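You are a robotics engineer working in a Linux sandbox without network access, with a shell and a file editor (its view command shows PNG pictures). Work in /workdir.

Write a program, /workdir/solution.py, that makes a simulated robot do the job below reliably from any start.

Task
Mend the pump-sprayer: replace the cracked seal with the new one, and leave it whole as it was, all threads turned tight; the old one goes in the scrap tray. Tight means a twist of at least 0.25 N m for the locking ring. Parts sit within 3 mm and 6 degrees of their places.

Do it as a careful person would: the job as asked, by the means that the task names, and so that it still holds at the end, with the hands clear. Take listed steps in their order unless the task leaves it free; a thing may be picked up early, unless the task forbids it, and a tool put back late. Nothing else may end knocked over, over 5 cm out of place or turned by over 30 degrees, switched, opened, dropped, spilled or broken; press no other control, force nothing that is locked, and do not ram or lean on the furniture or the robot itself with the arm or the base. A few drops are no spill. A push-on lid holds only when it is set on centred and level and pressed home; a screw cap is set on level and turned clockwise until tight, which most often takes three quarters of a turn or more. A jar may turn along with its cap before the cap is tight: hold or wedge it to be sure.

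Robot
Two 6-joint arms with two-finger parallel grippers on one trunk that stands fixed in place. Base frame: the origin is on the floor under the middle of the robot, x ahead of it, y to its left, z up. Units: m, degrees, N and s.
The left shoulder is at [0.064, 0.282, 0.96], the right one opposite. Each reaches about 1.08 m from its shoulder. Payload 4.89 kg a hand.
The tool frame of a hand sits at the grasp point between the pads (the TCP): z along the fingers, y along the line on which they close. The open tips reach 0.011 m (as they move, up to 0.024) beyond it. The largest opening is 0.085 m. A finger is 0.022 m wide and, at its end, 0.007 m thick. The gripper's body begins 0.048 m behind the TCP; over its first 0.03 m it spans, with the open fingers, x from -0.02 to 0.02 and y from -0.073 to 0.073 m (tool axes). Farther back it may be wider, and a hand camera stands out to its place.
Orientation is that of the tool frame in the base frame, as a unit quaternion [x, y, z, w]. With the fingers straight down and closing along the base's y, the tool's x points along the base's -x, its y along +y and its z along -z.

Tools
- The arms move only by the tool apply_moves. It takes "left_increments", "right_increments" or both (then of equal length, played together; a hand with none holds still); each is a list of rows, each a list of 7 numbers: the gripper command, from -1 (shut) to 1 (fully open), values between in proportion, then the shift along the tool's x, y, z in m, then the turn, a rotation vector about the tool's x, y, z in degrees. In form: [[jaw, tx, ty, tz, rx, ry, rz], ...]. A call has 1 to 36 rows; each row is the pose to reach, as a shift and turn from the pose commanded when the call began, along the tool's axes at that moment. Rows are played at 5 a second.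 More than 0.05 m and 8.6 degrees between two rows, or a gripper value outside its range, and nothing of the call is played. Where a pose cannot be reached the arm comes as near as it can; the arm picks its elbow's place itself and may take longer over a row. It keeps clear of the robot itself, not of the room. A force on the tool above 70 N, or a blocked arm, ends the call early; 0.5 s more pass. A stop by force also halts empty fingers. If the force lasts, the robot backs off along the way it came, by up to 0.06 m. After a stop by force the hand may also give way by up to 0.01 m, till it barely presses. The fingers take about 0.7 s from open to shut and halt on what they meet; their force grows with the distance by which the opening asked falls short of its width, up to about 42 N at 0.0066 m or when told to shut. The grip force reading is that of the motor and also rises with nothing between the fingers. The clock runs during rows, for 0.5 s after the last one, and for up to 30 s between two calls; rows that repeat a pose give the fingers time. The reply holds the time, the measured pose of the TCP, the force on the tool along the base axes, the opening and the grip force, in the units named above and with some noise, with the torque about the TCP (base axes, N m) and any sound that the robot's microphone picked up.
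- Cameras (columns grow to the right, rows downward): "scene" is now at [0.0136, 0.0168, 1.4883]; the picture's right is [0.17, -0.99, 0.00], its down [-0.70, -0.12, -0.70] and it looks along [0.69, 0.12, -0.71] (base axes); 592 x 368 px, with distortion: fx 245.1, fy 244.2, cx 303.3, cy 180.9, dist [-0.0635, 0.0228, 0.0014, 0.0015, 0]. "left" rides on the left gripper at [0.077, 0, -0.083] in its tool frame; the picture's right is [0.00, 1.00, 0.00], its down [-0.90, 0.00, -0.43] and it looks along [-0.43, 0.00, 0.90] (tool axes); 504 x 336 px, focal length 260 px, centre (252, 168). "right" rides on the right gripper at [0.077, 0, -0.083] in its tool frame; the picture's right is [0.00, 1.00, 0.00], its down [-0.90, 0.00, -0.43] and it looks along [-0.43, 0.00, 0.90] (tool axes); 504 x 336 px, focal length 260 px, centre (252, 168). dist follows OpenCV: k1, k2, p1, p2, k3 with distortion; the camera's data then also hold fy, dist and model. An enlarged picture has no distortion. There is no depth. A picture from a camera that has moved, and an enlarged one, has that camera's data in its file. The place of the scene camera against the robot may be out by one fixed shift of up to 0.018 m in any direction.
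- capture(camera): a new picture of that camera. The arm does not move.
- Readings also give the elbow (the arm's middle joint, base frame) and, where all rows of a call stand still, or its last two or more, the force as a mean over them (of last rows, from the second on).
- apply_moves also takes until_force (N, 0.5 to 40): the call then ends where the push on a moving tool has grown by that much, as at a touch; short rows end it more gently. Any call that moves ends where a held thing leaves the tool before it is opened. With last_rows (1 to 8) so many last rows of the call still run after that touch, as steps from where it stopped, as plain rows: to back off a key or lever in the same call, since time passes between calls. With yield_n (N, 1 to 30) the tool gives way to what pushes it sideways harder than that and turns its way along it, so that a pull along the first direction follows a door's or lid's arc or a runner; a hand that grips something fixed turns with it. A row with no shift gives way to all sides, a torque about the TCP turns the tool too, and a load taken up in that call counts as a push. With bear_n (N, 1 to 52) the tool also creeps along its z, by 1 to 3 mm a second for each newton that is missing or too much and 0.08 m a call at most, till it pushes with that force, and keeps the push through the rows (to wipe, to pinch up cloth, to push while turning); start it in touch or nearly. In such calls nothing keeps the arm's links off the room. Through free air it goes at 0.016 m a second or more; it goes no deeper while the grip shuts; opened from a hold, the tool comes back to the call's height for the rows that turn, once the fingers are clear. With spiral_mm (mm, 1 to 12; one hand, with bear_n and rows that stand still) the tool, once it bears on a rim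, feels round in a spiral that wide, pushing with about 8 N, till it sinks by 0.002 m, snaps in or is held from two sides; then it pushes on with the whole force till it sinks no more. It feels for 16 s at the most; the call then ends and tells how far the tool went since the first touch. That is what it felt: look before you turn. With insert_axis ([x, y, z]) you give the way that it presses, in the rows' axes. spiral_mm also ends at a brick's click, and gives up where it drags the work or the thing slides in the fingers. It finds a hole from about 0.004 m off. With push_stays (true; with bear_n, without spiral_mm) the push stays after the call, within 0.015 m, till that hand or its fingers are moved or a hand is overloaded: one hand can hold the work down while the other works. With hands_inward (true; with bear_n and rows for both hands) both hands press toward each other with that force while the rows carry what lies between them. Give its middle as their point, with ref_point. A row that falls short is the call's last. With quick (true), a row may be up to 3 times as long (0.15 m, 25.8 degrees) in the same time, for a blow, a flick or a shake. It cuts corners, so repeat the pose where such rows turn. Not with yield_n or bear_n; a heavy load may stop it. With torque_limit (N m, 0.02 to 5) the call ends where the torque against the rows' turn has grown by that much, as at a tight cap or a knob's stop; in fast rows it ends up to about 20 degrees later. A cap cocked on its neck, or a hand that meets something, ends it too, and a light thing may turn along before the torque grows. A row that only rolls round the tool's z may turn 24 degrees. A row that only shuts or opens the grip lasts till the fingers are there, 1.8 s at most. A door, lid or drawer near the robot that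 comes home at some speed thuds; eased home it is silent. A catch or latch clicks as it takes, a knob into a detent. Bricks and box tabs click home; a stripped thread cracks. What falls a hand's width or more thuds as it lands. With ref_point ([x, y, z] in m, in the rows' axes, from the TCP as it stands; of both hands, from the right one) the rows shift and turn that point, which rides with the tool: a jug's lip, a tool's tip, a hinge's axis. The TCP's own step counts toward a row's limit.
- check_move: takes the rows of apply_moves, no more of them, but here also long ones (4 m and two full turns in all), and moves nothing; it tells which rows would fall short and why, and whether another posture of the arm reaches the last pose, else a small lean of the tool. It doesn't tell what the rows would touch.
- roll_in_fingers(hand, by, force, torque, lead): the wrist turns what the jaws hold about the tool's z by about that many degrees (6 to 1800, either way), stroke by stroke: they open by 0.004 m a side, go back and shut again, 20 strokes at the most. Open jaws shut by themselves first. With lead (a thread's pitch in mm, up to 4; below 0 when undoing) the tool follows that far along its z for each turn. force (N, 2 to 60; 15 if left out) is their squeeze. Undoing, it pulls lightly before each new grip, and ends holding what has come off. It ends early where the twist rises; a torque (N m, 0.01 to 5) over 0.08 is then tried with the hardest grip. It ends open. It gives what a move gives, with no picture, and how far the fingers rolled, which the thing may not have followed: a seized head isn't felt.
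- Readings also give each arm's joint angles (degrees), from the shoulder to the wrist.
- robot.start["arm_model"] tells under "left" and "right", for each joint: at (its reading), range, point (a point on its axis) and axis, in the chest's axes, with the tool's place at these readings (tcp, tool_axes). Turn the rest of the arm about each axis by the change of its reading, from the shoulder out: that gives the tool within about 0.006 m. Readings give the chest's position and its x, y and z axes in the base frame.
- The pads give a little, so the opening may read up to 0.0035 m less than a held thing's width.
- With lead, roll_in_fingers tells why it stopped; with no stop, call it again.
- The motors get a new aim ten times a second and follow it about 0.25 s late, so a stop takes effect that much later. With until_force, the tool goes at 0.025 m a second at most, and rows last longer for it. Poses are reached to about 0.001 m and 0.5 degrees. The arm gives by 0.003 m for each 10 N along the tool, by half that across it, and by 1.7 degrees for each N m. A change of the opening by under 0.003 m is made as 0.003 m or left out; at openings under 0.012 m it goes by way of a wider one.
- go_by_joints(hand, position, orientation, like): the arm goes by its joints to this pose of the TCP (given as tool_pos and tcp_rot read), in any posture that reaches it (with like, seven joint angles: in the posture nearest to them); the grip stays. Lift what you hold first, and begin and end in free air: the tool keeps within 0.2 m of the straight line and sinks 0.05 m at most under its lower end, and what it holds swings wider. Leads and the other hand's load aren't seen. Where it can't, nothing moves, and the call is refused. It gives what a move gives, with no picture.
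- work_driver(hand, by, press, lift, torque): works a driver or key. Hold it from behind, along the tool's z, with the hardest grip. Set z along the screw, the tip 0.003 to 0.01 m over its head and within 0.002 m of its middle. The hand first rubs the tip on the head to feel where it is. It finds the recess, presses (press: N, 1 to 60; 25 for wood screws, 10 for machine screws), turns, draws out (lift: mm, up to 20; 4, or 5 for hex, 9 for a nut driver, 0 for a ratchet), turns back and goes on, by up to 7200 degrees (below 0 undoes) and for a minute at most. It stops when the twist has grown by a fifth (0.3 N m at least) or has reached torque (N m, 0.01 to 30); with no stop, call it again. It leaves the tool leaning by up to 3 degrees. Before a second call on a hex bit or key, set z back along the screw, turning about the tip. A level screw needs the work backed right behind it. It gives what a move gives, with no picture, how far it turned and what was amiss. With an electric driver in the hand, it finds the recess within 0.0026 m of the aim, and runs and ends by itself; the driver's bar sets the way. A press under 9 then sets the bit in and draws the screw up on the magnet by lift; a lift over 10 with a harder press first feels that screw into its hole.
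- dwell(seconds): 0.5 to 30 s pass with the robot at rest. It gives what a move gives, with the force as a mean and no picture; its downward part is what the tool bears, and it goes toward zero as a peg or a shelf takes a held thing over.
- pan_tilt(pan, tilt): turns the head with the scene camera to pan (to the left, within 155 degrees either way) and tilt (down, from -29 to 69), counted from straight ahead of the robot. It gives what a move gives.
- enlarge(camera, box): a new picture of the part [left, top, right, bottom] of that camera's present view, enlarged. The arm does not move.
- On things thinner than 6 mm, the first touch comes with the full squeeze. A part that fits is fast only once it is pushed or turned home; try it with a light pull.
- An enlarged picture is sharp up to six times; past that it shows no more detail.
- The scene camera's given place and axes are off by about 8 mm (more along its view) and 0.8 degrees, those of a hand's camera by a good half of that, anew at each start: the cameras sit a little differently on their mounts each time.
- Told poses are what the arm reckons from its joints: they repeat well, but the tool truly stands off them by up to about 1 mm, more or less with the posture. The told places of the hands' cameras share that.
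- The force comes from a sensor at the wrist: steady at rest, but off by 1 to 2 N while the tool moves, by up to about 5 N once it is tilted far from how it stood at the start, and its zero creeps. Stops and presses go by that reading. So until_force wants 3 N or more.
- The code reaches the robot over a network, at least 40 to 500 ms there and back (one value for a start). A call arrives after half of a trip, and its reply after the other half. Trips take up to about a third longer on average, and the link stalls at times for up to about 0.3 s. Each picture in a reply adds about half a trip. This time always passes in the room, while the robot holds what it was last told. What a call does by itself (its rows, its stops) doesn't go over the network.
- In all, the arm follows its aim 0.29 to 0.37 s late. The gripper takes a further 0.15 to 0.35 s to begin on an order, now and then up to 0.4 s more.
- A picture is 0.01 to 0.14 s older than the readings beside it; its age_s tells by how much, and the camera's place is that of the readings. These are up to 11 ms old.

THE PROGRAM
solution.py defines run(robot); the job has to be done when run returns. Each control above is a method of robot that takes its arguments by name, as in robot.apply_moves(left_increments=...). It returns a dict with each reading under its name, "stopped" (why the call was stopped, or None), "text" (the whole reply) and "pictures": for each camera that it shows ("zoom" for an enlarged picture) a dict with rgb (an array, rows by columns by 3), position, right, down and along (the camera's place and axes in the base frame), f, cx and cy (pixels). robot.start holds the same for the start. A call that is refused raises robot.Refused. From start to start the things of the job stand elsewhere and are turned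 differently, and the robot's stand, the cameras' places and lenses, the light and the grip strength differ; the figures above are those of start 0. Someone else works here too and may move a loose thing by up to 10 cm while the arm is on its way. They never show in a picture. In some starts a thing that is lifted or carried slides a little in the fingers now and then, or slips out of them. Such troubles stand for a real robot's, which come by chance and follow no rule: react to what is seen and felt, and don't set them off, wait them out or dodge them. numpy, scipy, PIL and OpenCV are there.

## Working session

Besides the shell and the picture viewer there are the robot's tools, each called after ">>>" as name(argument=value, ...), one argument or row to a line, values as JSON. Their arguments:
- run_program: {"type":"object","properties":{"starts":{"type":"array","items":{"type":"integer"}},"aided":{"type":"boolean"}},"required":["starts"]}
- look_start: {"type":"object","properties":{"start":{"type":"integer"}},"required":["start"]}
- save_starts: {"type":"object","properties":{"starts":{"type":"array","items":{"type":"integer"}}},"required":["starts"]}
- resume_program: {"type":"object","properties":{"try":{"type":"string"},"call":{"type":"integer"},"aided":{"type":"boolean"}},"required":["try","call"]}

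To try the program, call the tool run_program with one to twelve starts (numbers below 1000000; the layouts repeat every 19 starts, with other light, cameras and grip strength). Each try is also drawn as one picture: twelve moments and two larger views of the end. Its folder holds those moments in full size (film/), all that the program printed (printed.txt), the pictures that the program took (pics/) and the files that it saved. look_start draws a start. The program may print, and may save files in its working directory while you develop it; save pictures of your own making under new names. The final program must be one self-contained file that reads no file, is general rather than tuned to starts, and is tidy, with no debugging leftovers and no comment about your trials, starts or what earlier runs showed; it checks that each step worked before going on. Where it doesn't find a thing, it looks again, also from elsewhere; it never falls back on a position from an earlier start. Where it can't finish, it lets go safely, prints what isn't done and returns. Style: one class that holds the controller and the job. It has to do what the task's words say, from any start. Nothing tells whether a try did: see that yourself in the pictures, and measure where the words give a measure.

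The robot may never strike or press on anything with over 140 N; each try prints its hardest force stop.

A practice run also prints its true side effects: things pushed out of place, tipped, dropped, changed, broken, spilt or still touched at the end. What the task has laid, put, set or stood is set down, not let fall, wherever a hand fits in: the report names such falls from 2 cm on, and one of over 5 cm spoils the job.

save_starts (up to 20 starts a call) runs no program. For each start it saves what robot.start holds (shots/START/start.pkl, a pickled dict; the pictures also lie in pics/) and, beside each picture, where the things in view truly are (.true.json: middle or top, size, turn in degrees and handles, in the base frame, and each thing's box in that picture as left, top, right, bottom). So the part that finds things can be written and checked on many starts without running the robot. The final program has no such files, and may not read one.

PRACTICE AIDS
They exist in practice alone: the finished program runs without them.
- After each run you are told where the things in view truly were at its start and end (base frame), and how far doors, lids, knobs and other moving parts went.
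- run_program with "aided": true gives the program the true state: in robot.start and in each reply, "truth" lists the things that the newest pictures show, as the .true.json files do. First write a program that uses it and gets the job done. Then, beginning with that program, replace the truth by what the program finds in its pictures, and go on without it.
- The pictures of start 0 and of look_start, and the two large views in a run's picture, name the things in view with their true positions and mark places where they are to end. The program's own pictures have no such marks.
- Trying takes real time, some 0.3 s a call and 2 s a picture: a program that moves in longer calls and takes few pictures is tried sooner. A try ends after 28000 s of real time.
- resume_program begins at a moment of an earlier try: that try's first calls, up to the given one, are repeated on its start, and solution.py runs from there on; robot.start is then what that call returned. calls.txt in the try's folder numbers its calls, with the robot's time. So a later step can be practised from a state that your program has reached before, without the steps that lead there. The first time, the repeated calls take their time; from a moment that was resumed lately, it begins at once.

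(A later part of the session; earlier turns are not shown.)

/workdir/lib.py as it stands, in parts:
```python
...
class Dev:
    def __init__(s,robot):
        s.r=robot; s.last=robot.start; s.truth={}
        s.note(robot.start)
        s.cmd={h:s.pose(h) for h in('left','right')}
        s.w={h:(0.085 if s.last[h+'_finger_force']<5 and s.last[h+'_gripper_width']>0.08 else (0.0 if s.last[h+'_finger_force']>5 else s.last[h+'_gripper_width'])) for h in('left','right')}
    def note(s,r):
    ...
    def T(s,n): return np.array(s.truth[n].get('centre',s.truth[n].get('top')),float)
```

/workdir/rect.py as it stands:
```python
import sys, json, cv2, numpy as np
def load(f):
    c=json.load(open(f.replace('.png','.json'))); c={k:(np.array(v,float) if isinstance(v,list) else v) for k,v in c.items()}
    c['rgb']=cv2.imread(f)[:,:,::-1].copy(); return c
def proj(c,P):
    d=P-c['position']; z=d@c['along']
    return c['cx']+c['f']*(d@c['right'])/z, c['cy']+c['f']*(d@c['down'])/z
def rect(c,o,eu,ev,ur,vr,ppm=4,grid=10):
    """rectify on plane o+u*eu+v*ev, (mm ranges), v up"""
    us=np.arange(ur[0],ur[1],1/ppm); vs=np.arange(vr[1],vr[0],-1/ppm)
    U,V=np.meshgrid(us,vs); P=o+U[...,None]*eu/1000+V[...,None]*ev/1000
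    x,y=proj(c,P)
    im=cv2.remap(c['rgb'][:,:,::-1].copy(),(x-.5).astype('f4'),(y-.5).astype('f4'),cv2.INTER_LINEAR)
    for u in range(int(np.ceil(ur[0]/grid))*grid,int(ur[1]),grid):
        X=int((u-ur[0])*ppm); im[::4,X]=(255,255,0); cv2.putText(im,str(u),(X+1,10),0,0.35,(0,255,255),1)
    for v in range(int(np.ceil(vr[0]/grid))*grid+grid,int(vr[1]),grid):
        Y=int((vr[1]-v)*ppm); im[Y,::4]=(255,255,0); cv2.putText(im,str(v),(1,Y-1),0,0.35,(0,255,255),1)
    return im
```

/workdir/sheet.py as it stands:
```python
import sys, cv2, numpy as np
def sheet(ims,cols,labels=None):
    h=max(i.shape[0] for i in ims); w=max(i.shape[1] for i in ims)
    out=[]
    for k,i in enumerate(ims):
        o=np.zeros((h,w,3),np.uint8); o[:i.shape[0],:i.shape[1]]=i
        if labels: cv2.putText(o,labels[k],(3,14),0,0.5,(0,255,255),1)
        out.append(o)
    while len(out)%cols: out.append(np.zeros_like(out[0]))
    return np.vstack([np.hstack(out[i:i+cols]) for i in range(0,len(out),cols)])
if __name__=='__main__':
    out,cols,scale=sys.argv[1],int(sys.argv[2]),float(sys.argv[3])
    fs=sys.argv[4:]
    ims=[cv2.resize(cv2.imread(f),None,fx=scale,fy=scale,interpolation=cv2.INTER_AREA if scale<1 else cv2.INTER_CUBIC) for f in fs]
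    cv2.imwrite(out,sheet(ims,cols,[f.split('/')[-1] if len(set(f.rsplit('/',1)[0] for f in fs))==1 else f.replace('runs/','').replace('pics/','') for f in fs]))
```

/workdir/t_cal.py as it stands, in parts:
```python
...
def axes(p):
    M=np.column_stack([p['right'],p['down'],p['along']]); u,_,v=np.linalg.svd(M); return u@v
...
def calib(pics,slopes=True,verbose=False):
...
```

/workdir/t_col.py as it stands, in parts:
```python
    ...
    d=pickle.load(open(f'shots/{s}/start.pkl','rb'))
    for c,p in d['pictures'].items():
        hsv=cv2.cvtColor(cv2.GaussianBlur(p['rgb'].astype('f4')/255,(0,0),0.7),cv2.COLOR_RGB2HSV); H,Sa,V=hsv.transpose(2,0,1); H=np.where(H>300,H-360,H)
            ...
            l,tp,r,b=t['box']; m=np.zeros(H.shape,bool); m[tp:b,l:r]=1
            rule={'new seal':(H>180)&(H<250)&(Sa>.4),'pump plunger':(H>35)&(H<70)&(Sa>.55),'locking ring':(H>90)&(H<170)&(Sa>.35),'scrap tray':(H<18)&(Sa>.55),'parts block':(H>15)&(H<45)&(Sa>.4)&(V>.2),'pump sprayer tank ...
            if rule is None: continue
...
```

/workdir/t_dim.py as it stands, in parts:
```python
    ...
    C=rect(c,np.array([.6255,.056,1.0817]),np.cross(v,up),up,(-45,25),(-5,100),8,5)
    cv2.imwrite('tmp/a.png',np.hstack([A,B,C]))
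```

```bash
mkdir -p /workdir/src && cd /workdir && cat > src/a_head.py <<'E'
"""Mend a pump-sprayer: swap its cracked seal for the new one and put it together again.

The right hand moves the sprayer to where both arms can work and steadies it by its handle, the
left hand takes it apart and puts it together. Every thing is found by its colour in the hand
cameras and measured by fitting its edges just before it is touched.

A frame is a 4 x 4 matrix. A hand's pose is (x, y, z, azimuth, tilt, roll): the fingers point down
with the camera's side toward the azimuth, then lean about the closing line and across it.
"""
import itertools

import cv2
import numpy as np
from scipy import ndimage
from scipy.optimize import least_squares
from scipy.spatial import cKDTree
from scipy.spatial.transform import Rotation

UP = np.array([0.0, 0.0, 1.0])
HANDS = ('left', 'right')

# Least and greatest hue, saturation and value.
COLOURS = {
    'yellow': ((38, 0.55, 0.12), (68, 1, 1)),
    'green': ((95, 0.35, 0.06), (165, 1, 1)),
    'blue': ((195, 0.42, 0.08), (240, 1, 1)),
    'red': ((-12, 0.52, 0.10), (13, 1, 1)),
    'orange': ((12, 0.70, 0.25), (34, 1, 1)),
    'tan': ((21, 0.38, 0.12), (41, 0.9, 1)),
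    'white': ((-60, 0, 0.25), (300, 0.3, 1)),
    'grey': ((-60, 0, 0.07), (300, 0.3, 0.9)),
}

# Half sections of the turned parts: colour and (radius, height) corners in mm, anticlockwise.
SEAL = [(14.5, 0), (16.5, 0), (17.5, 2), (17.5, 6), (22.5, 6), (22.5, 14), (14.5, 14)]
SECTIONS = {
    'tank': [('white', [(0, 0), (52, 0), (55, 4), (55, 95), (48, 115), (24, 131), (23.5, 150),
                        (18, 150), (18, 135), (0, 135)])],
    'old seal': [('tan', SEAL)],
    'new seal': [('blue', SEAL)],
    'barrel': [('grey', [(0, 0), (11, 0), (13.4, 8), (13.4, 84), (21.5, 84), (21.5, 88), (13.4, 88),
                         (13.4, 104), (10, 104), (10, 30), (0, 30)])],
    'ring': [('green', [(24.5, 0), (28.5, 0), (28.5, 26), (27.7, 30), (14.5, 30), (14.5, 26),
                        (24.5, 26)])],
    'plunger': [('yellow', [(0, 0), (6.5, 0), (9.6, 5), (9.6, 10), (0, 10)]),
                ('white', [(0, 10), (5, 10), (5, 54), (0, 54)]),
                ('yellow', [(0, 54), (6.5, 54), (9.6, 59), (9.6, 68), (13.3, 68), (13.3, 72), (11, 80),
                            (17, 81), (21, 84), (21, 94), (17.5, 98), (0, 98)])],
}
# The tank's handle, nozzle and trigger: colour, radius and the (x, height) of both ends in mm.
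TUBES = [('green', 9, (104, 32), (104, 92)), ('green', 9, (60, 104), (94, 104)),
         ('green', 9, (60, 20), (94, 20)), ('green', 6, (-58, 109), (-86, 118)),
         ('yellow', 7, (-92, 120), (-106, 125)), ('orange', 5, (69, 117), (84, 117))]
BOXES = {'block': ('tan', (0.110, 0.048, 0.050)), 'tray': ('red', (0.100, 0.085, 0.025))}
# The block's holes: place along its length and radius.
HOLES = {'plunger': (-0.028, 0.01125), 'barrel': (0.028, 0.016)}
# Height of each part's lower end over the tank's foot when the sprayer is whole.
SEATS = {'old seal': 0.144, 'new seal': 0.144, 'barrel': 0.074, 'ring': 0.136, 'plunger': 0.110}


def heading(azimuth):
    """Level unit vector toward an azimuth in degrees."""
    return np.array([np.cos(np.radians(azimuth)), np.sin(np.radians(azimuth)), 0.0])


def bearing(vector):
    """Azimuth of a vector in degrees."""
    return np.degrees(np.arctan2(vector[..., 1], vector[..., 0]))


def wrap(angle):
    return (angle + 180) % 360 - 180


def frame(position, turn=(0, 0, 0)):
    """Frames from positions and rotation vectors in degrees."""
    position = np.asarray(position, float)
    result = np.zeros(position.shape[:-1] + (4, 4))
    result[..., :3, :3] = Rotation.from_rotvec(turn, degrees=True).as_matrix()
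    result[..., :3, 3] = position
    result[..., 3, 3] = 1
    return result


def tool_frame(pose):
    """Frames of the tool at hand poses."""
    pose = np.asarray(pose, float)
    result = frame(pose[..., :3])
    angles = pose[..., 3:] + (0, 0, 180)
    result[..., :3, :3] = Rotation.from_euler('ZYX', angles, degrees=True).as_matrix()
    return result


def apply(frames, points):
    """Carry points out of one frame, or out of each of several."""
    return points @ np.swapaxes(frames[..., :3, :3], -1, -2) + frames[..., None, :3, 3]


def circle(radius, height, count):
    angle = (np.arange(count) + 0.5) * 2 * np.pi / count
    return np.column_stack([radius * np.cos(angle), radius * np.sin(angle), np.full(count, height)])


def line(start, end, spacing):
    count = int(np.linalg.norm(np.subtract(end, start)) / spacing) + 2
    return np.linspace(start, end, count)

E
cat > src/b_model.py <<'E'
    # ------------------------------------------------------------------ models of the things

    @staticmethod
    def turned_shape(name):
        """Surface points, sharp rims, side walls and the filled section of a turned part."""
        shape = {'skin': [], 'rims': [], 'walls': [], 'section': np.zeros((640, 240), np.uint8)}
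        for colour, corners in SECTIONS[name]:
            cv2.fillPoly(shape['section'], [np.int32(np.array(corners) * 4)], 1)
            corners = np.array(corners) / 1000
            for before, here, after in zip(np.roll(corners, 1, 0), corners, np.roll(corners, -1, 0)):
                normals = [np.array([d[1], -d[0]]) / np.hypot(*d) for d in (here - before, after - here)]
                if here[0] > 0 and np.linalg.det(normals) > 0.4:
                    out = (normals[0] + normals[1]) * 0.0005
                    shape['rims'].append((colour, circle(*here, 48), circle(*here + out, 48),
                                          np.cross(UP, circle(1, 0, 48))))
                if normals[1][0] > 0.5 and np.hypot(*(after - here)) > 0.003:
                    shape['walls'].append((colour, line(here, after, 0.0015)[1:-1], normals[1]))
                for radius, height in line(here, after, 0.005)[:-1]:
                    shape['skin'].append((colour, circle(radius, height, int(radius * 1200) + 1)))
        for colour, radius, start, end in TUBES if name == 'tank' else []:
            ball = np.vstack([np.eye(3), -np.eye(3)]) * radius
            for x, height in line(start, end, 6):
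                shape['skin'].append((colour, (ball + (x, 0, height)) / 1000))
        return shape

    @staticmethod
    def box_shape(name):
        """Surface points and sharp rims of the block or the tray."""
        colour, (length, width, height) = BOXES[name]
        corners = np.array([(1, 1, 0), (-1, 1, 0), (-1, -1, 0), (1, -1, 0)]) * (length, width, 0) / 2
        shape = {'skin': [], 'rims': [], 'walls': []}
        for start, end in zip(corners, np.roll(corners, -1, 0)):
            side = line(start, end, 0.005)[1:-1]
            shape['skin'] += [(colour, side + UP * level) for level in line(0, height, 0.012)]
            top = side[1:-1] + UP * height
            shape['rims'].append((colour, top, top + UP * 0.001, np.tile(end - start, (len(top), 1))))
        for x, radius in HOLES.values() if name == 'block' else []:
            rim = circle(radius, height, 48) + (x, 0, 0)
            shape['rims'].append((colour, rim, rim + UP * 0.001, np.cross(UP, circle(1, 0, 48))))
            shape['skin'].append((colour, circle(radius + 0.002, height, 24) + (x, 0, 0)))
        return shape

    def where(self, name):
        """Frame of a thing or a hand in the base frame."""
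        if name in HANDS:
            return tool_frame(self.pose(name))
        parent, offset = self.places[name]
        return offset if parent is None else self.where(parent) @ offset

    def attach(self, name, parent, where=None):
        """Note that a thing rides on another one or a hand, or with no parent stands by itself."""
        where = self.where(name) if where is None else where
        self.places[name] = (parent, where if parent is None else np.linalg.inv(self.where(parent)) @ where)

    def group(self, name):
        """A thing and all that rides on it."""
        riders = [other for other, (parent, _) in self.places.items() if parent == name]
        return [name] + [member for other in riders for member in self.group(other)]

    def skin(self, names):
        """Surface points of things in the base frame, and the colour of each."""
        points, colours = [np.zeros((0, 3))], []
        for name in names:
            where = self.where(name)
            for colour, patch in self.shapes[name]['skin']:
                points.append(apply(where, patch))
                colours += [colour] * len(patch)
        return np.vstack(points), np.array(colours)

    def inside(self, name, points):
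        """Which points lie in a thing's solid body."""
        local = apply(np.linalg.inv(self.where(name)), points)
        if name in BOXES:
            size = np.array(BOXES[name][1])
            return (name == 'block') & (np.abs(local - UP * size / 2) < size / 2).all(-1)
        section = self.shapes[name]['section']
        row = np.rint(local[..., 2] * 4000).astype(int)
        column = np.rint(np.hypot(local[..., 0], local[..., 1]) * 4000).astype(int)
        near = (row >= 0) & (row < section.shape[0]) & (column < section.shape[1])
        return near & (section[row * near, column * near] > 0)

E
cat > src/c_vision.py <<'E'
    # ------------------------------------------------------------------ pictures

    def develop(self, hand, picture):
        """A hand camera's picture with its calibrated place, its colour masks and the hand's state."""
        left, _, right = np.linalg.svd(np.column_stack([picture[k] for k in ('right', 'down', 'along')]))
        told = frame(picture['position'])
        told[:3, :3] = left @ right
        rgb = cv2.GaussianBlur(picture['rgb'].astype(np.float32) / 255, (0, 0), 0.8)
        hsv = cv2.cvtColor(rgb, cv2.COLOR_RGB2HSV)
        hsv[..., 0] = (hsv[..., 0] + 60) % 360 - 60
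        masks = {name: ((hsv >= low) & (hsv <= high)).all(-1).astype(np.float32)
                 for name, (low, high) in COLOURS.items()}
        return {'hand': hand, 'told': told, 'f': picture['f'], 'centre': (picture['cx'], picture['cy']),
                'image': np.sqrt(rgb), 'masks': masks, 'raw': picture['rgb'],
                'tool': self.where(hand), 'opening': self.read(hand, 'gripper_width')}

    def camera(self, view):
        """Calibrated frame of the camera that took a view."""
        return view['told'] @ self.mounts[view['hand']]

    def project(self, view, points):
        """Pixel coordinates (array indices) of points; far outside the picture when behind it."""
        local = apply(np.linalg.inv(self.camera(view)), points)
        return local[..., :2] / np.maximum(local[..., 2:], 1e-4) * view['f'] + view['centre'] - 0.5

    @staticmethod
    def sample(image, pixels):
        """Values of an image at pixel coordinates, not a number outside it."""
        flat = np.clip(pixels, -9, 9999).astype(np.float32).reshape(-1, 2)
        padded = np.resize(flat, (-(-len(flat) // 1024), 1024, 2))
        values = cv2.remap(image, padded, None, cv2.INTER_LINEAR, borderValue=(np.nan,) * 4)
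        return values.reshape(-1, *image.shape[2:])[:len(flat)].reshape(pixels.shape[:-1] + image.shape[2:])

    def capture(self, hand):
        return self.develop(hand, self.robot.capture(camera=hand)['pictures'][hand])

    def visible(self, view, points, things):
        """Which points are in the picture and hidden neither by these things nor by the fingers."""
        pixels = self.project(view, points)
        seen = ((pixels > 2) & (pixels < np.array(view['raw'].shape[1::-1]) - 3)).all(-1)
        sight = self.camera(view)[:3, 3] - points
        sight /= np.linalg.norm(sight, axis=-1, keepdims=True)
        steps = np.r_[np.arange(0, 0.02, 0.001), np.arange(0.02, 0.11, 0.002), np.arange(0.11, 0.3, 0.008)]
        rays = points[:, None] + sight[:, None] * steps[:, None]
        for name in things:
            seen &= ~self.inside(name, rays).any(-1)
        x, y, z = np.moveaxis(apply(np.linalg.inv(view['tool']), rays), -1, 0)
        gap, back = np.abs(y) - view['opening'] / 2, self.fingertip(view['opening']) - z
        finger = (np.abs(x) < 0.012) & (gap > 0) & (gap < 0.011 + 0.5 * np.maximum(back - 0.02, 0))
        return seen & ~(finger & (back > -0.001) & (back < 0.08)).any(-1)

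    def outline(self, view, names):
        """Points on the edges of things that a view should show, their directions and colours."""
        edges = []
        for name in names:
            where, shape = self.where(name), self.shapes[name]
            eye = apply(np.linalg.inv(where), self.camera(view)[None, :3, 3])[0]
            pieces = list(shape['rims'])
            for (colour, wall, normal), side in itertools.product(shape['walls'], (-1, 1)):
                cosine = (wall[0, 0] - normal[1] * (eye[2] - wall[0, 1]) / normal[0]) / np.hypot(*eye[:2])
                if abs(cosine) < 0.98:
                    plane = np.array([heading(bearing(eye) + side * np.degrees(np.arccos(cosine))), UP])
                    pieces.append((colour, wall @ plane, (wall + normal * 0.0007) @ plane,
                                   np.tile((-normal[1], normal[0]) @ plane, (len(wall), 1))))
            edges += [(apply(where, on), apply(where, off), along @ where[:3, :3].T, [colour] * len(on))
                      for colour, on, off, along in pieces]
        on, off, along, colours = (np.concatenate(column) for column in zip(*edges))
        seen = self.visible(view, off, self.places)
        return on[seen], along[seen] / np.linalg.norm(along[seen], axis=1, keepdims=True), colours[seen]

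    def edge_evidence(self, view, names, pivot, reach):
        """For each expected edge point: how much the picture looks like that edge at each offset across
        it, and how far a shift (m) or a tilt (degrees) of the pivot frame carries it, both in mm."""
        points, along, colours = self.outline(view, names)
        pixels = self.project(view, points)
        tangent = self.project(view, points + along * 1e-4) - pixels
        tangent /= np.linalg.norm(tangent, axis=1, keepdims=True)
        scale = view['f'] / np.linalg.norm(points - self.camera(view)[:3, 3], axis=1)[:, None] / 1000
        normal = tangent[:, ::-1] * (1, -1)
        motions = [np.tile(axis, (len(points), 1)) for axis in pivot[:3, :3].T]
        motions += [np.cross(axis, points - pivot[:3, 3]) * np.pi / 180 for axis in pivot[:3, :3].T]
        gain = np.column_stack([((self.project(view, points + motion * 1e-4) - pixels) * normal).sum(1)
                                for motion in motions]) * 1e4 / scale
        offsets = np.arange(-reach, reach + 0.01, EDGE_STEP)
        across = pixels[:, None] + (normal * scale)[:, None] * offsets[:, None]
        strips = [across[:, :, None] + (normal * side)[:, None, None]
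                  + tangent[:, None, None] * np.array([-2, 0, 2])[:, None] for side in (-1, 1, -3, 3)]
        near, far = (self.sample(view['image'], strip).mean(2) for strip in strips[:2])
        step = np.linalg.norm(near - far, axis=-1)
        coloured = np.zeros_like(step)
        for colour in set(colours):
            rows = colours == colour
            sides = [self.sample(view['masks'][colour], strip[rows]).mean(2) for strip in strips[2:]]
            coloured[rows] = np.maximum(*sides) ** 2
        evidence = np.nan_to_num(coloured * step ** 2 / (step ** 2 + 0.025 ** 2))
        peak = np.nan_to_num(step) * (evidence > 0.2)
        ridge = (peak >= ndimage.maximum_filter1d(peak, 5, axis=1)) * evidence
        return ridge, gain

    def fit(self, name, views, spread, names=None, pivot=None):
        """Move a thing's model till its edges lie on those in the views, starting within about `spread`
        (three shifts in m, three tilts in degrees) along the pivot's axes. Returns the share of the
        expected edges that were found."""
        names = names or self.group(name)
        spread = np.maximum(spread, 1e-6)
        moved = np.zeros(6)
        random = np.random.default_rng(0)
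        for width in (1.0, 0.4, 0.15, 0.06, 0.03):
            about = self.where(name) if pivot is None else pivot
            reach = 2 + round(2500 * spread[:3].max() * width)
            ridge, gain = (np.vstack(part) for part in
                           zip(*[self.edge_evidence(view, names, about, reach) for view in views]))
            if len(ridge) < 25:
                return 0.0
            blur = 0.25 + 0.5 * width
            offsets = np.arange(ridge.shape[1]) * EDGE_STEP - reach
            closeness = np.exp(-0.5 * ((offsets[:, None] - offsets) / blur) ** 2)
            response = (ridge[:, :, None] * closeness).max(1)
            best = np.zeros(6)
            for shrink in (1, 0.4, 0.15):
                trials = np.vstack([best, best + random.normal(size=(700, 6)) * spread * width * shrink])
                index = np.rint((trials @ gain.T + reach) / EDGE_STEP).clip(0, len(offsets) - 1).astype(int)
                support = response[np.arange(len(gain)), index].mean(1)
                best = trials[np.argmax(support - 0.004 * (((moved + trials) / spread) ** 2).sum(1))]
            for _ in range(4):
                weight = ridge * np.exp(-0.5 * ((offsets - (gain @ best)[:, None]) / blur) ** 2)
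                found, weight = offsets[weight.argmax(1)], weight.max(1)
                normal = gain.T * weight / 1.0 ** 2
                best = np.linalg.solve(normal @ gain + np.diag(spread ** -2.0), normal @ found - moved / spread ** 2)
            moved += best
            shift = about @ frame(best[:3], best[3:]) @ np.linalg.inv(about)
            self.attach(name, self.places[name][0], shift @ self.where(name))
        near = np.abs(offsets - (gain @ best)[:, None]) < 0.7
        return float(((ridge * near).max(1) > 0.3).mean())

E
cat > vt.py <<'E'
"""offline vision harness"""
import json, pickle, time, sys
src=open('src/a_head.py').read()+'''
EDGE_STEP=0.2
class V:
    def __init__(s):
        s.shapes={n:s.turned_shape(n) for n in SECTIONS}; s.shapes.update({n:s.box_shape(n) for n in BOXES})
        s.places={}; s.mounts={h:np.eye(4) for h in HANDS}; s.T=np.eye(4); s.w=0.085
    def read(s,h,k): return s.w
    @staticmethod
    def fingertip(w): return float(np.interp(w,(0,.03,.04,.057,.07,.085),(.024,.023,.0218,.0197,.0165,.011)))
    def pose(s,h):
        e=Rotation.from_matrix(s.T[:3,:3]).as_euler('ZYX',degrees=True); return np.r_[s.T[:3,3],e[0],e[1],wrap(e[2]-180)]
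'''+open('src/b_model.py').read()+open('src/c_vision.py').read()
exec(src)
np.set_printoptions(precision=2,suppress=True,linewidth=200)
import rect
MOUNT=frame((.077,0,-.083)); MOUNT[:3,:3]=np.column_stack([(0,1,0),(-np.cos(.445),0,-np.sin(.445)),(-np.sin(.445),0,np.cos(.445))])
def view(v,f,hand,w):
    p=rect.load(f); told=frame(p['position']); u,_,r=np.linalg.svd(np.column_stack([p['right'],p['down'],p['along']])); told[:3,:3]=u@r
    return p,told
def overlay(v,vw,names,scale=1.5,col=(255,0,255),im=None):
    if im is None: im=cv2.resize(vw['raw'][:,:,::-1],None,fx=scale,fy=scale,interpolation=cv2.INTER_CUBIC)
    P,_,_=v.outline(vw,names)
    for u in (v.project(vw,P)+.5)*scale-.5: cv2.circle(im,(int(round(u[0]*4)),int(round(u[1]*4))),4,col,-1,cv2.LINE_AA,2)
    return im
E
cat runs/005_start0/pics/030_zoom.json; echo; cat runs/005_start0/pics/029_left.json; echo; cat runs/005_start0/calls.txt | cut -c1-200 | head -12; python3 - <<'E'
import pickle,numpy as np
from scipy.spatial.transform import Rotation as Rot
log,truth,am=pickle.load(open('/workdir/runs/015_start0/survey.pkl','rb'))
for h,p,r,c in log[::3]:
    R=Rot.from_quat(r[h+'_tcp_rot']).as_matrix(); print(h,R.T@(p['position']-np.array(r[h+'_tool_pos'])),(R.T@np.column_stack([p['right'],p['down'],p['along']])).round(4).tolist(), {k:v for k,v in p.items() if k!='rgb'})
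E
```

```text
{"position": [0.5583, 0.0964, 1.2127], "right": [0.4981, 0.8672, -0.0006], "down": [0.7829, -0.4494, 0.4302], "along": [0.3727, -0.2148, -0.9028], "f": 644.2, "cx": 253.2, "cy": 117.1, "age_s": 0.049}
{"position": [0.5583, 0.0965, 1.2127], "right": [0.4981, 0.8672, -0.0006], "down": [0.7829, -0.4494, 0.4303], "along": [0.3728, -0.2148, -0.9027], "f": 259.5, "cx": 252.0, "cy": 168.0, "age_s": 0.019}
1 1.8 s apply_moves
2 4.0 s apply_moves
3 4.3 s capture
4 6.8 s apply_moves
5 8.5 s apply_moves
6 8.7 s enlarge
7 11.3 s apply_moves
8 14.3 s apply_moves
9 14.6 s enlarge
10 14.9 s capture
11 16.1 s apply_moves
12 18.1 s apply_moves
right [ 7.65928640e-02 -8.21449939e-05 -8.48464286e-02] [[0.0011, -0.9036, -0.4285], [0.9999, 0.0005, 0.0016], [-0.0012, -0.4285, 0.9036]] {'position': array([0.4852, 0.0378, 1.3545]), 'right': array([0.5698, 0.8217, 0.0018]), 'down': array([ 0.7414, -0.5151,  0.4302]), 'along': array([ 0.3545, -0.2438, -0.9028]), 'f': 259.5, 'cx': 252.0, 'cy': 168.0, 'age_s': 0.048}
right [ 0.07708774 -0.00014976 -0.08440709] [[0.0011, -0.903, -0.4297], [1.0, 0.0005, 0.0016], [-0.0012, -0.4297, 0.903]] {'position': array([ 0.4159, -0.1198,  1.3593]), 'right': array([-0.6457,  0.7636,  0.0059]), 'down': array([0.7636, 0.6457, 0.01  ]), 'along': array([ 0.0038,  0.011 , -0.9999]), 'f': 259.5, 'cx': 252.0, 'cy': 168.0, 'age_s': 0.051}
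left [ 0.07621392  0.00041676 -0.08335415] [[0.0003, -0.9029, -0.4296], [1.0, -0.0001, 0.0009], [-0.0009, -0.4295, 0.903]] {'position': array([0.5346, 0.1159, 1.3537]), 'right': array([5.390e-01, 8.423e-01, 3.000e-04]), 'down': array([ 0.7612, -0.4872,  0.4278]), 'along': array([ 0.3605, -0.2304, -0.9038]), 'f': 259.5, 'cx': 252.0, 'cy': 168.0, 'age_s': 0.049}
left [ 0.07632564  0.00046107 -0.08318794] [[-0.0007, -0.9035, -0.4286], [1.0, -0.0002, -0.0012], [0.0009, -0.4286, 0.9035]] {'position': array([0.3458, 0.2368, 1.2717]), 'right': array([0.5368, 0.8437, 0.0035]), 'down': array([ 0.5891, -0.3777,  0.7143]), 'along': array([ 0.604 , -0.3814, -0.6998]), 'f': 259.5, 'cx': 252.0, 'cy': 168.0, 'age_s': 0.028}
```

```bash
cd /workdir; python3 - <<'E'
import pickle,numpy as np,glob
from scipy.spatial.transform import Rotation as Rot
np.set_printoptions(precision=2,suppress=True,linewidth=200)
for f in ['runs/015_start0/survey.pkl','runs/014_start3/survey.pkl']:
  log,truth,am=pickle.load(open(f,'rb'))
  for h,p,r,c in log:
    R=Rot.from_quat(r[h+'_tcp_rot']).as_matrix(); print(h,1000*R.T@(p['position']-np.array(r[h+'_tool_pos'])),'meas-cmd',1000*(r[h+'_tool_pos']-c[0]),'cam-cmd',1000*c[1].T@(p['position']-c[0]))
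for s in (0,3,5,8):
  d=pickle.load(open(f'shots/{s}/start.pkl','rb'))
  for h in('left','right'):
    p=d['pictures'][h]; R=Rot.from_quat(d[h+'_tcp_rot']).as_matrix(); print(s,h,1000*R.T@(p['position']-np.array(d[h+'_tool_pos'])))
E
```

```text
right [ 76.59  -0.08 -84.85] meas-cmd [-0.3   0.74 -0.2 ] cam-cmd [ 77.42   0.35 -84.5 ]
right [ 76.79   0.16 -84.71] meas-cmd [-0.    0.14 -0.2 ] cam-cmd [ 76.81  -0.07 -84.4 ]
right [ 76.87  -0.26 -84.68] meas-cmd [ 0.1   0.04 -0.1 ] cam-cmd [ 77.07  -0.6  -84.4 ]
right [ 77.09  -0.15 -84.41] meas-cmd [ 0.08 -0.04  0.3 ] cam-cmd [ 77.37  -0.69 -84.52]
right [ 76.14  -0.19 -84.12] meas-cmd [-0.31  0.11 -0.1 ] cam-cmd [ 76.17   0.58 -84.23]
left [ 77.29   0.49 -83.22] meas-cmd [-0.48 -0.44  0.1 ] cam-cmd [ 76.54   0.23 -83.5 ]
left [ 76.21   0.42 -83.35] meas-cmd [-0.48 -0.24  0.2 ] cam-cmd [ 76.33  -0.02 -83.7 ]
left [ 76.09  -0.46 -83.46] meas-cmd [-0.48 -0.34  0.2 ] cam-cmd [ 76.73  -0.33 -83.6 ]
left [ 76.59   0.27 -83.67] meas-cmd [ 0.1   0.04 -0.2 ] cam-cmd [ 76.45   0.59 -83.52]
left [ 76.33   0.46 -83.19] meas-cmd [-0.08  0.17  0.  ] cam-cmd [ 76.78  -0.07 -82.96]
right [ 76.91  -0.03 -84.71] meas-cmd [-0.05  0.37  0.  ] cam-cmd [ 77.31   0.52 -84.6 ]
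right [ 76.88   0.27 -84.76] meas-cmd [ 0.15  0.17 -0.3 ] cam-cmd [ 76.62   0.42 -84.5 ]
right [ 76.75  -0.12 -84.79] meas-cmd [0.25 0.17 0.  ] cam-cmd [ 76.76  -0.18 -84.7 ]
right [ 77.66   0.73 -84.56] meas-cmd [0.7  0.22 0.4 ] cam-cmd [ 77.09   0.67 -85.32]
right [ 76.07   0.54 -84.96] meas-cmd [-0.31 -0.16  0.3 ] cam-cmd [ 75.97   0.77 -85.65]
left [ 77.47  -0.28 -83.38] meas-cmd [-0.04 -0.04 -0.1 ] cam-cmd [ 77.29  -0.12 -83.4 ]
left [ 77.11   0.37 -83.51] meas-cmd [ 0.06 -0.14 -0.3 ] cam-cmd [ 77.08   0.46 -83.1 ]
left [ 76.76   0.35 -83.21] meas-cmd [ 0.26 -0.14 -0.5 ] cam-cmd [ 76.52   0.81 -82.8 ]
left [ 77.6    0.42 -83.02] meas-cmd [-0.09 -0.71 -0.4 ] cam-cmd [ 77.17  -0.   -82.74]
left [ 77.36   0.66 -83.61] meas-cmd [-0.5  -0.18  0.  ] cam-cmd [ 77.62  -0.14 -83.69]
0 left [ 76.37   0.1  -83.15]
0 right [ 76.7   0.  -84.5]
3 left [ 76.73   0.75 -83.25]
3 right [ 76.8   0.  -85.1]
5 left [ 76.4   0.  -83.4]
5 right [ 76.7   0.  -84.3]
8 left [ 76.6    0.59 -83.4 ]
8 right [ 76.8   -0.03 -84.3 ]
```

```bash
cd /workdir; cat >> vt.py <<'E'
def calibrated(f='runs/015_start0/survey.pkl'):
    from t_cal import calib
    log,truth,_=pickle.load(open(f,'rb')); v=V()
    for h in HANDS:
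        x=calib([p for hh,p,r,c in log if hh==h])[0]; v.mounts[h]=frame(x[:3],np.degrees(x[3:6]))
    return v,log,truth
def load(v,f,hand='left',w=0.085):
    p,told=view(v,f,hand,w); v.T=told@np.linalg.inv(MOUNT); v.w=w
    return v.develop(hand,p)
def put(v,xy,names,yaw=-60,z=.91):
    v.places={'tank':(None,frame((*xy,z),(0,0,yaw)))}
    for n in names: v.places[n]=('tank',frame((0,0,SEATS[n])))
def desc(T):
    return '%s lean %s'%(T[:3,3]*1000,np.degrees(T[:2,2]))
E
cat > t_fit.py <<'E'
from vt import *
from sheet import sheet
v,log,truth=calibrated()
ims=[]; L=[]
def trial(label,name,vw,spread,names=None,pivot=None,n=4):
    base=dict(v.places); rng=np.random.default_rng(1); out=[]
    for k in range(n):
        v.places=dict(base); T=v.where(name); P=T if pivot is None else pivot
        d=rng.normal(size=6)*np.array(spread)*0.8*(k>0)
        v.attach(name,v.places[name][0],P@frame(d[:3],d[3:])@np.linalg.inv(P)@T)
        t=time.time(); s=v.fit(name,[vw],np.array(spread,float),names,pivot); t=time.time()-t
        print('%-14s'%label,desc(v.where(name) if pivot is None else v.places[name][1]),'score %.2f t %.2f'%(s,t),'from',d*(1000,1000,1000,1,1,1))
    ims.append(overlay(v,vw,names or v.group(name),1.25)); L.append(label)
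S=(.004,.004,.001,.3,.3,0)
R='runs/%s_start0/pics/%s.png'
put(v,(.625,.058),['old seal','barrel','ring']); trial('ring top','tank',load(v,R%('005','030_zoom')),S)
put(v,(.625,.058),['old seal','barrel']); trial('barrel top','tank',load(v,R%('007','123_zoom')),S)
put(v,(.625,.058),['old seal']); trial('old seal','tank',load(v,R%('009','150_zoom'),w=.07),S)
put(v,(.625,.058),[]); trial('neck','tank',load(v,R%('010','182_zoom'),w=.07),S)
put(v,(.625,.058),['new seal']); trial('new seated','tank',load(v,R%('011','243_zoom'),w=.03),S)
v.places={'new seal':(None,frame((.535,.038,.91)))}; trial('new seal','new seal',load(v,R%('010','187_zoom'),w=.07),S)
H=(.003,.0007,.003,1,4,0)
def inhand(n,depth): v.places[n]=('left',frame((0,0,depth),(180,0,0)))
v.places={}; vw=load(v,R%('005','012_left'),w=.0416); inhand('plunger',.1); trial('plunger hand','plunger',vw,H,pivot=v.where('left'))
v.places={}; vw=load(v,R%('009','133_left'),w=.026); inhand('barrel',.114); trial('barrel hand','barrel',vw,H,pivot=v.where('left'))
v.places={}; vw=load(v,R%('007','112_left'),w=.056); inhand('ring',.022); trial('ring hand','ring',vw,H,pivot=v.where('left'))
cv2.imwrite('tmp/a.png',sheet(ims,3,L))
E
python3 t_fit.py
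```

```text
ring top       [624.598  59.006 910.382] lean [-0.024  0.037] score 0.84 t 0.20 from [ 0.  0.  0. -0.  0.  0.]
ring top       [624.626  59.181 910.543] lean [-0.063 -0.012] score 0.82 t 0.17 from [-1.718  1.86   0.292  0.071  0.007  0.   ]
ring top       [624.791  59.136 910.352] lean [-0.08  -0.019] score 0.83 t 0.17 from [-2.357 -0.521 -0.386  0.144  0.01  -0.   ]
ring top       [623.866  59.58  910.574] lean [ 0.19  -0.142] score 0.84 t 0.17 from [-2.502 -0.823  0.007 -0.066  0.311  0.   ]
barrel top     [625.489  57.265 910.192] lean [-0.041  0.042] score 0.76 t 0.15 from [ 0.  0.  0. -0.  0.  0.]
barrel top     [625.466  57.46  910.384] lean [-0.071 -0.008] score 0.76 t 0.16 from [-1.718  1.86   0.292  0.071  0.007  0.   ]
barrel top     [626.532  56.893 909.48 ] lean [ 0.011 -0.014] score 0.81 t 0.15 from [-2.357 -0.521 -0.386  0.144  0.01  -0.   ]
barrel top     [625.753  57.371 909.722] lean [ 0.224 -0.217] score 0.78 t 0.15 from [-2.502 -0.823  0.007 -0.066  0.311  0.   ]
old seal       [627.173  57.384 910.5  ] lean [ 0.015 -0.034] score 0.60 t 0.10 from [ 0.  0.  0. -0.  0.  0.]
old seal       [627.59   58.117 910.707] lean [-0.079 -0.136] score 0.61 t 0.10 from [-1.718  1.86   0.292  0.071  0.007  0.   ]
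old seal       [627.737  57.912 910.213] lean [-0.079 -0.137] score 0.59 t 0.10 from [-2.357 -0.521 -0.386  0.144  0.01  -0.   ]
old seal       [626.748  58.524 910.685] lean [ 0.231 -0.284] score 0.62 t 0.10 from [-2.502 -0.823  0.007 -0.066  0.311  0.   ]
neck           [624.953  57.412 909.399] lean [-0.048  0.047] score 0.80 t 0.07 from [ 0.  0.  0. -0.  0.  0.]
neck           [624.929  57.66  909.603] lean [-0.101 -0.025] score 0.79 t 0.07 from [-1.718  1.86   0.292  0.071  0.007  0.   ]
neck           [625.299  57.502 909.157] lean [-0.141 -0.026] score 0.78 t 0.07 from [-2.357 -0.521 -0.386  0.144  0.01  -0.   ]
neck           [624.266  57.885 909.757] lean [ 0.151 -0.147] score 0.80 t 0.07 from [-2.502 -0.823  0.007 -0.066  0.311  0.   ]
new seated     [623.59   57.858 909.507] lean [ 0.012 -0.045] score 0.70 t 0.09 from [ 0.  0.  0. -0.  0.  0.]
new seated     [623.538  58.038 909.758] lean [-0.068 -0.124] score 0.68 t 0.09 from [-1.718  1.86   0.292  0.071  0.007  0.   ]
new seated     [623.755  57.933 909.402] lean [-0.075 -0.085] score 0.71 t 0.09 from [-2.357 -0.521 -0.386  0.144  0.01  -0.   ]
new seated     [622.867  58.395 909.648] lean [ 0.234 -0.265] score 0.73 t 0.09 from [-2.502 -0.823  0.007 -0.066  0.311  0.   ]
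new seal       [534.943  38.703 909.05 ] lean [0.063 0.03 ] score 1.00 t 0.05 from [ 0.  0.  0. -0.  0.  0.]
new seal       [534.733  38.759 909.376] lean [ 0.064 -0.036] score 1.00 t 0.05 from [-1.718  1.86   0.292  0.071  0.007  0.   ]
new seal       [535.023  38.769 908.897] lean [ 0.064 -0.115] score 0.99 t 0.05 from [-2.357 -0.521 -0.386  0.144  0.01  -0.   ]
new seal       [534.919  38.656 909.119] lean [0.374 0.089] score 0.98 t 0.06 from [-2.502 -0.823  0.007 -0.066  0.311  0.   ]
plunger hand   [  2.293  -0.146 100.469] lean [-0.506 -0.098] score 0.78 t 0.09 from [ 0.  0.  0. -0.  0.  0.]
plunger hand   [  2.239  -0.228 100.638] lean [-0.578  0.016] score 0.78 t 0.09 from [-1.289  0.325  0.875  0.235  0.091  0.   ]
plunger hand   [  2.229  -0.173 100.57 ] lean [-0.518 -0.075] score 0.78 t 0.09 from [-1.767 -0.091 -1.157  0.479  0.127 -0.   ]
plunger hand   [  2.324   0.085 100.524] lean [-0.572 -0.285] score 0.79 t 0.09 from [-1.877 -0.144  0.02  -0.22   4.141  0.   ]
barrel hand    [  3.992  -0.501 114.206] lean [-0.738  0.235] score 0.93 t 0.07 from [ 0.  0.  0. -0.  0.  0.]
barrel hand    [  3.875  -0.505 114.892] lean [-1.205  0.323] score 0.93 t 0.06 from [-1.289  0.325  0.875  0.235  0.091  0.   ]
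barrel hand    [  4.046  -0.528 114.069] lean [-0.689  0.279] score 0.93 t 0.06 from [-1.767 -0.091 -1.157  0.479  0.127 -0.   ]
barrel hand    [  3.896  -0.423 114.821] lean [-1.115  0.171] score 0.96 t 0.07 from [-1.877 -0.144  0.02  -0.22   4.141  0.   ]
ring hand      [-0.445  0.223 20.605] lean [-0.516 -0.091] score 0.86 t 0.05 from [ 0.  0.  0. -0.  0.  0.]
ring hand      [-0.52   0.263 20.665] lean [-0.503  0.009] score 0.88 t 0.06 from [-1.289  0.325  0.875  0.235  0.091  0.   ]
ring hand      [-0.351  0.135 20.54 ] lean [-0.602  0.131] score 0.89 t 0.06 from [-1.767 -0.091 -1.157  0.479  0.127 -0.   ]
ring hand      [-0.419  0.223 20.585] lean [-0.552 -0.142] score 0.86 t 0.06 from [-1.877 -0.144  0.02  -0.22   4.141  0.   ]
```

View /workdir/tmp/a.png

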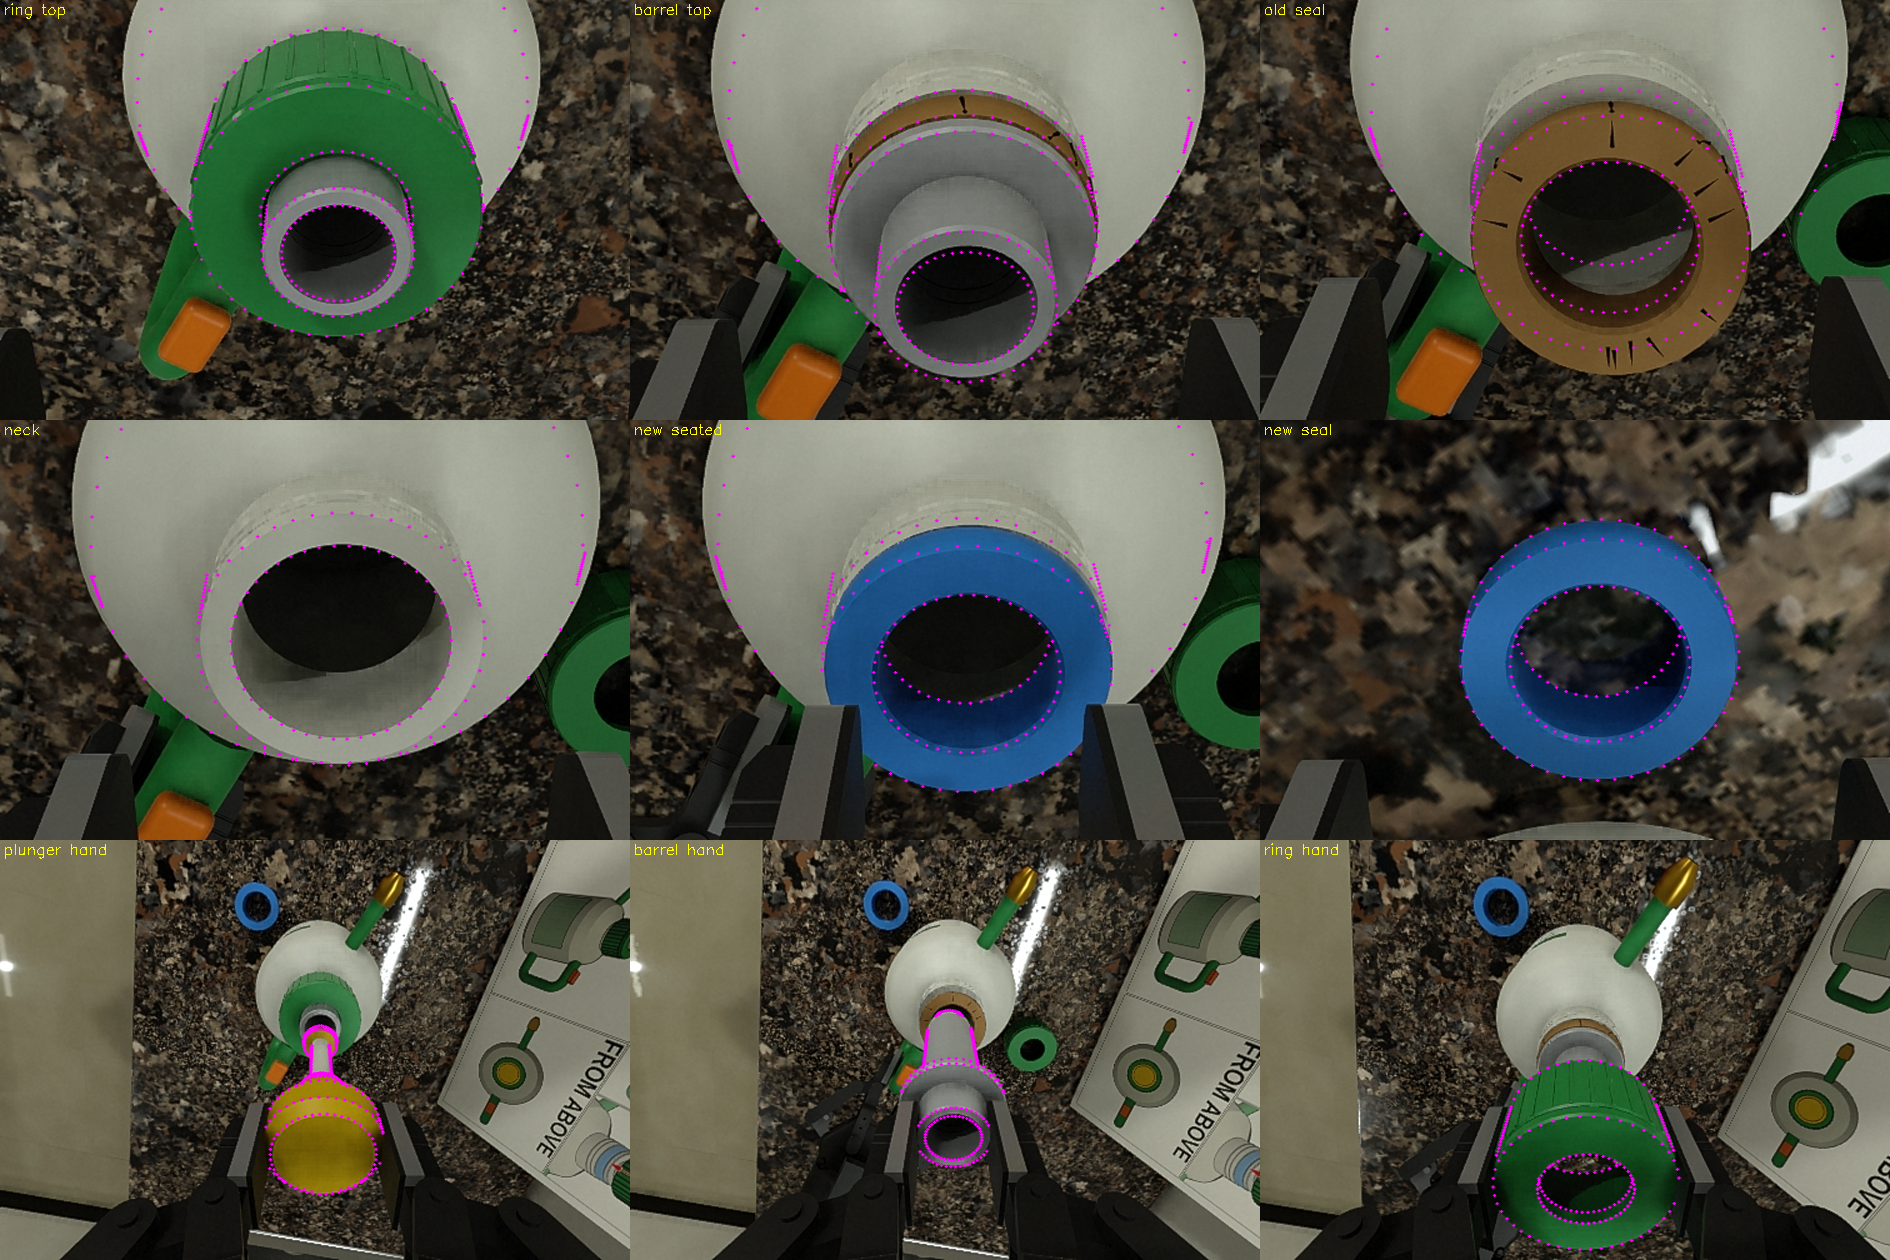

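```bash
cd /workdir; grep -n -i "cracked" runs/009_start0/printed.txt | cut -c1-220 | head; cat > t_carve.py <<'E'
from vt import *
v,log,truth=calibrated()
R='runs/%s_start0/pics/%s.png'
V_=[(load(v,R%('005','030_zoom')),(.6246,.0591)),(load(v,R%('010','182_zoom')),(.6249,.0575)),(load(v,R%('011','243_zoom')),(.6236,.0579))]
for h,p,r,c in log:
    v.T=np.eye(4); V_.append((v.develop(h,p),(.6248,.0587)))
hs=np.arange(0,136,4); res=[]
for vw,xy in V_:
    eye=v.camera(vw)[:3,3]; a=bearing(eye-np.r_[xy,0]); row=[]
    m=ndimage.binary_closing((vw['masks']['white']+vw['masks']['green']+vw['masks']['yellow']+vw['masks']['orange']+vw['masks']['blue'])>0,iterations=1).astype('f4')
    for h in hs:
        rs=np.arange(20,62,.25); best=[]
        for side in(-1,1):
            ok=np.ones(len(rs),bool)
            for da in range(60,150,6):
                P=np.r_[xy,.91+h/1000]+heading(a+side*da)*rs[:,None]/1000
                s=v.sample(m,v.project(vw,P)); ok&=~(s<.5)
            best.append(rs[np.argmin(ok)] if not ok.all() else 62)
        row.append(np.mean(best))
    res.append(row); el=np.degrees(np.arctan2(eye[2]-1.02,np.hypot(*(eye[:2]-xy)))); print('el%3d'%el,' '.join('%4.1f'%x for x in row[::1][18:]),'|',' '.join('%4.1f'%x for x in row[:4]))
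print('h    ',' '.join('%4d'%x for x in hs[18:]))
E
python3 t_carve.py
```

```text
25:{'name': 'cracked seal', 'centre': [0.626, 0.053, 1.082], 'size': [0.045, 0.045, 0.014], 'yaw': -61.0, 'tilt': 10, 'foot_top_z': [1.071, 1.094]} {'name': 'pump sprayer tank', 'centre': [0.626, 0.054, 0.985], 'size': [
el 67 30.1 29.0 28.9 27.6 27.5 26.4 26.5 25.8 25.8 25.5 25.5 25.4 25.8 24.1 22.9 27.0 | 42.2 21.8 57.1 40.6
el 66 21.4 20.0 20.0 20.0 20.0 20.0 20.0 20.0 20.0 20.0 20.0 20.0 20.0 20.0 20.0 28.5 | 21.0 41.6 20.9 62.0
el 65 30.4 32.9 35.4 37.8 40.2 42.6 45.1 47.6 36.2 20.0 20.0 20.0 20.0 20.0 20.0 20.0 | 26.1 21.2 27.4 36.4
el 67 59.2 59.4 59.4 59.1 58.6 58.0 57.5 57.1 55.1 53.6 52.0 49.8 48.1 45.6 44.5 42.1 | 59.1 59.0 59.1 59.4
el 62 56.9 57.1 56.6 56.1 56.8 56.6 56.2 56.5 56.0 54.8 52.9 50.9 48.9 47.2 32.8 31.8 | 51.9 52.4 52.9 52.4
el 67 53.4 52.4 51.6 50.2 49.4 48.2 47.1 45.2 42.8 40.5 39.4 37.9 36.1 33.8 32.0 31.0 | 59.5 59.4 59.1 59.2
el 50 47.8 53.1 58.5 62.0 62.0 62.0 62.0 62.0 62.0 62.0 62.0 62.0 62.0 62.0 62.0 62.0 | 29.5 26.2 22.9 20.0
el 32 57.2 57.1 57.1 57.2 57.2 58.0 58.2 58.2 57.1 55.5 54.1 53.2 53.1 53.6 55.1 57.0 | 49.8 51.9 53.6 55.1
el 74 57.4 57.2 57.1 56.9 56.8 56.5 56.2 55.1 54.0 53.0 51.5 49.8 49.0 47.0 45.6 44.8 | 56.9 57.5 57.6 57.4
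el 71 57.5 58.9 57.9 57.6 39.5 39.1 56.5 55.2 54.1 52.8 51.2 49.5 47.9 46.5 45.8 43.5 | 56.9 57.2 57.2 58.9
el 74 56.5 57.0 56.9 57.1 56.6 56.0 55.9 55.5 54.5 53.1 51.6 50.5 49.4 48.0 46.6 44.9 | 56.6 56.4 56.4 56.4
el 58 42.8 39.6 36.4 33.1 30.0 26.8 23.5 20.2 20.6 20.9 21.1 20.1 24.1 50.1 35.1 20.1 | 56.9 56.5 57.0 57.2
el 36 56.4 56.5 56.9 57.0 56.9 56.5 57.0 56.6 56.2 54.6 53.1 51.1 48.9 46.4 44.2 42.1 | 54.0 55.2 56.5 56.9
h       72   76   80   84   88   92   96  100  104  108  112  116  120  124  128  132
```

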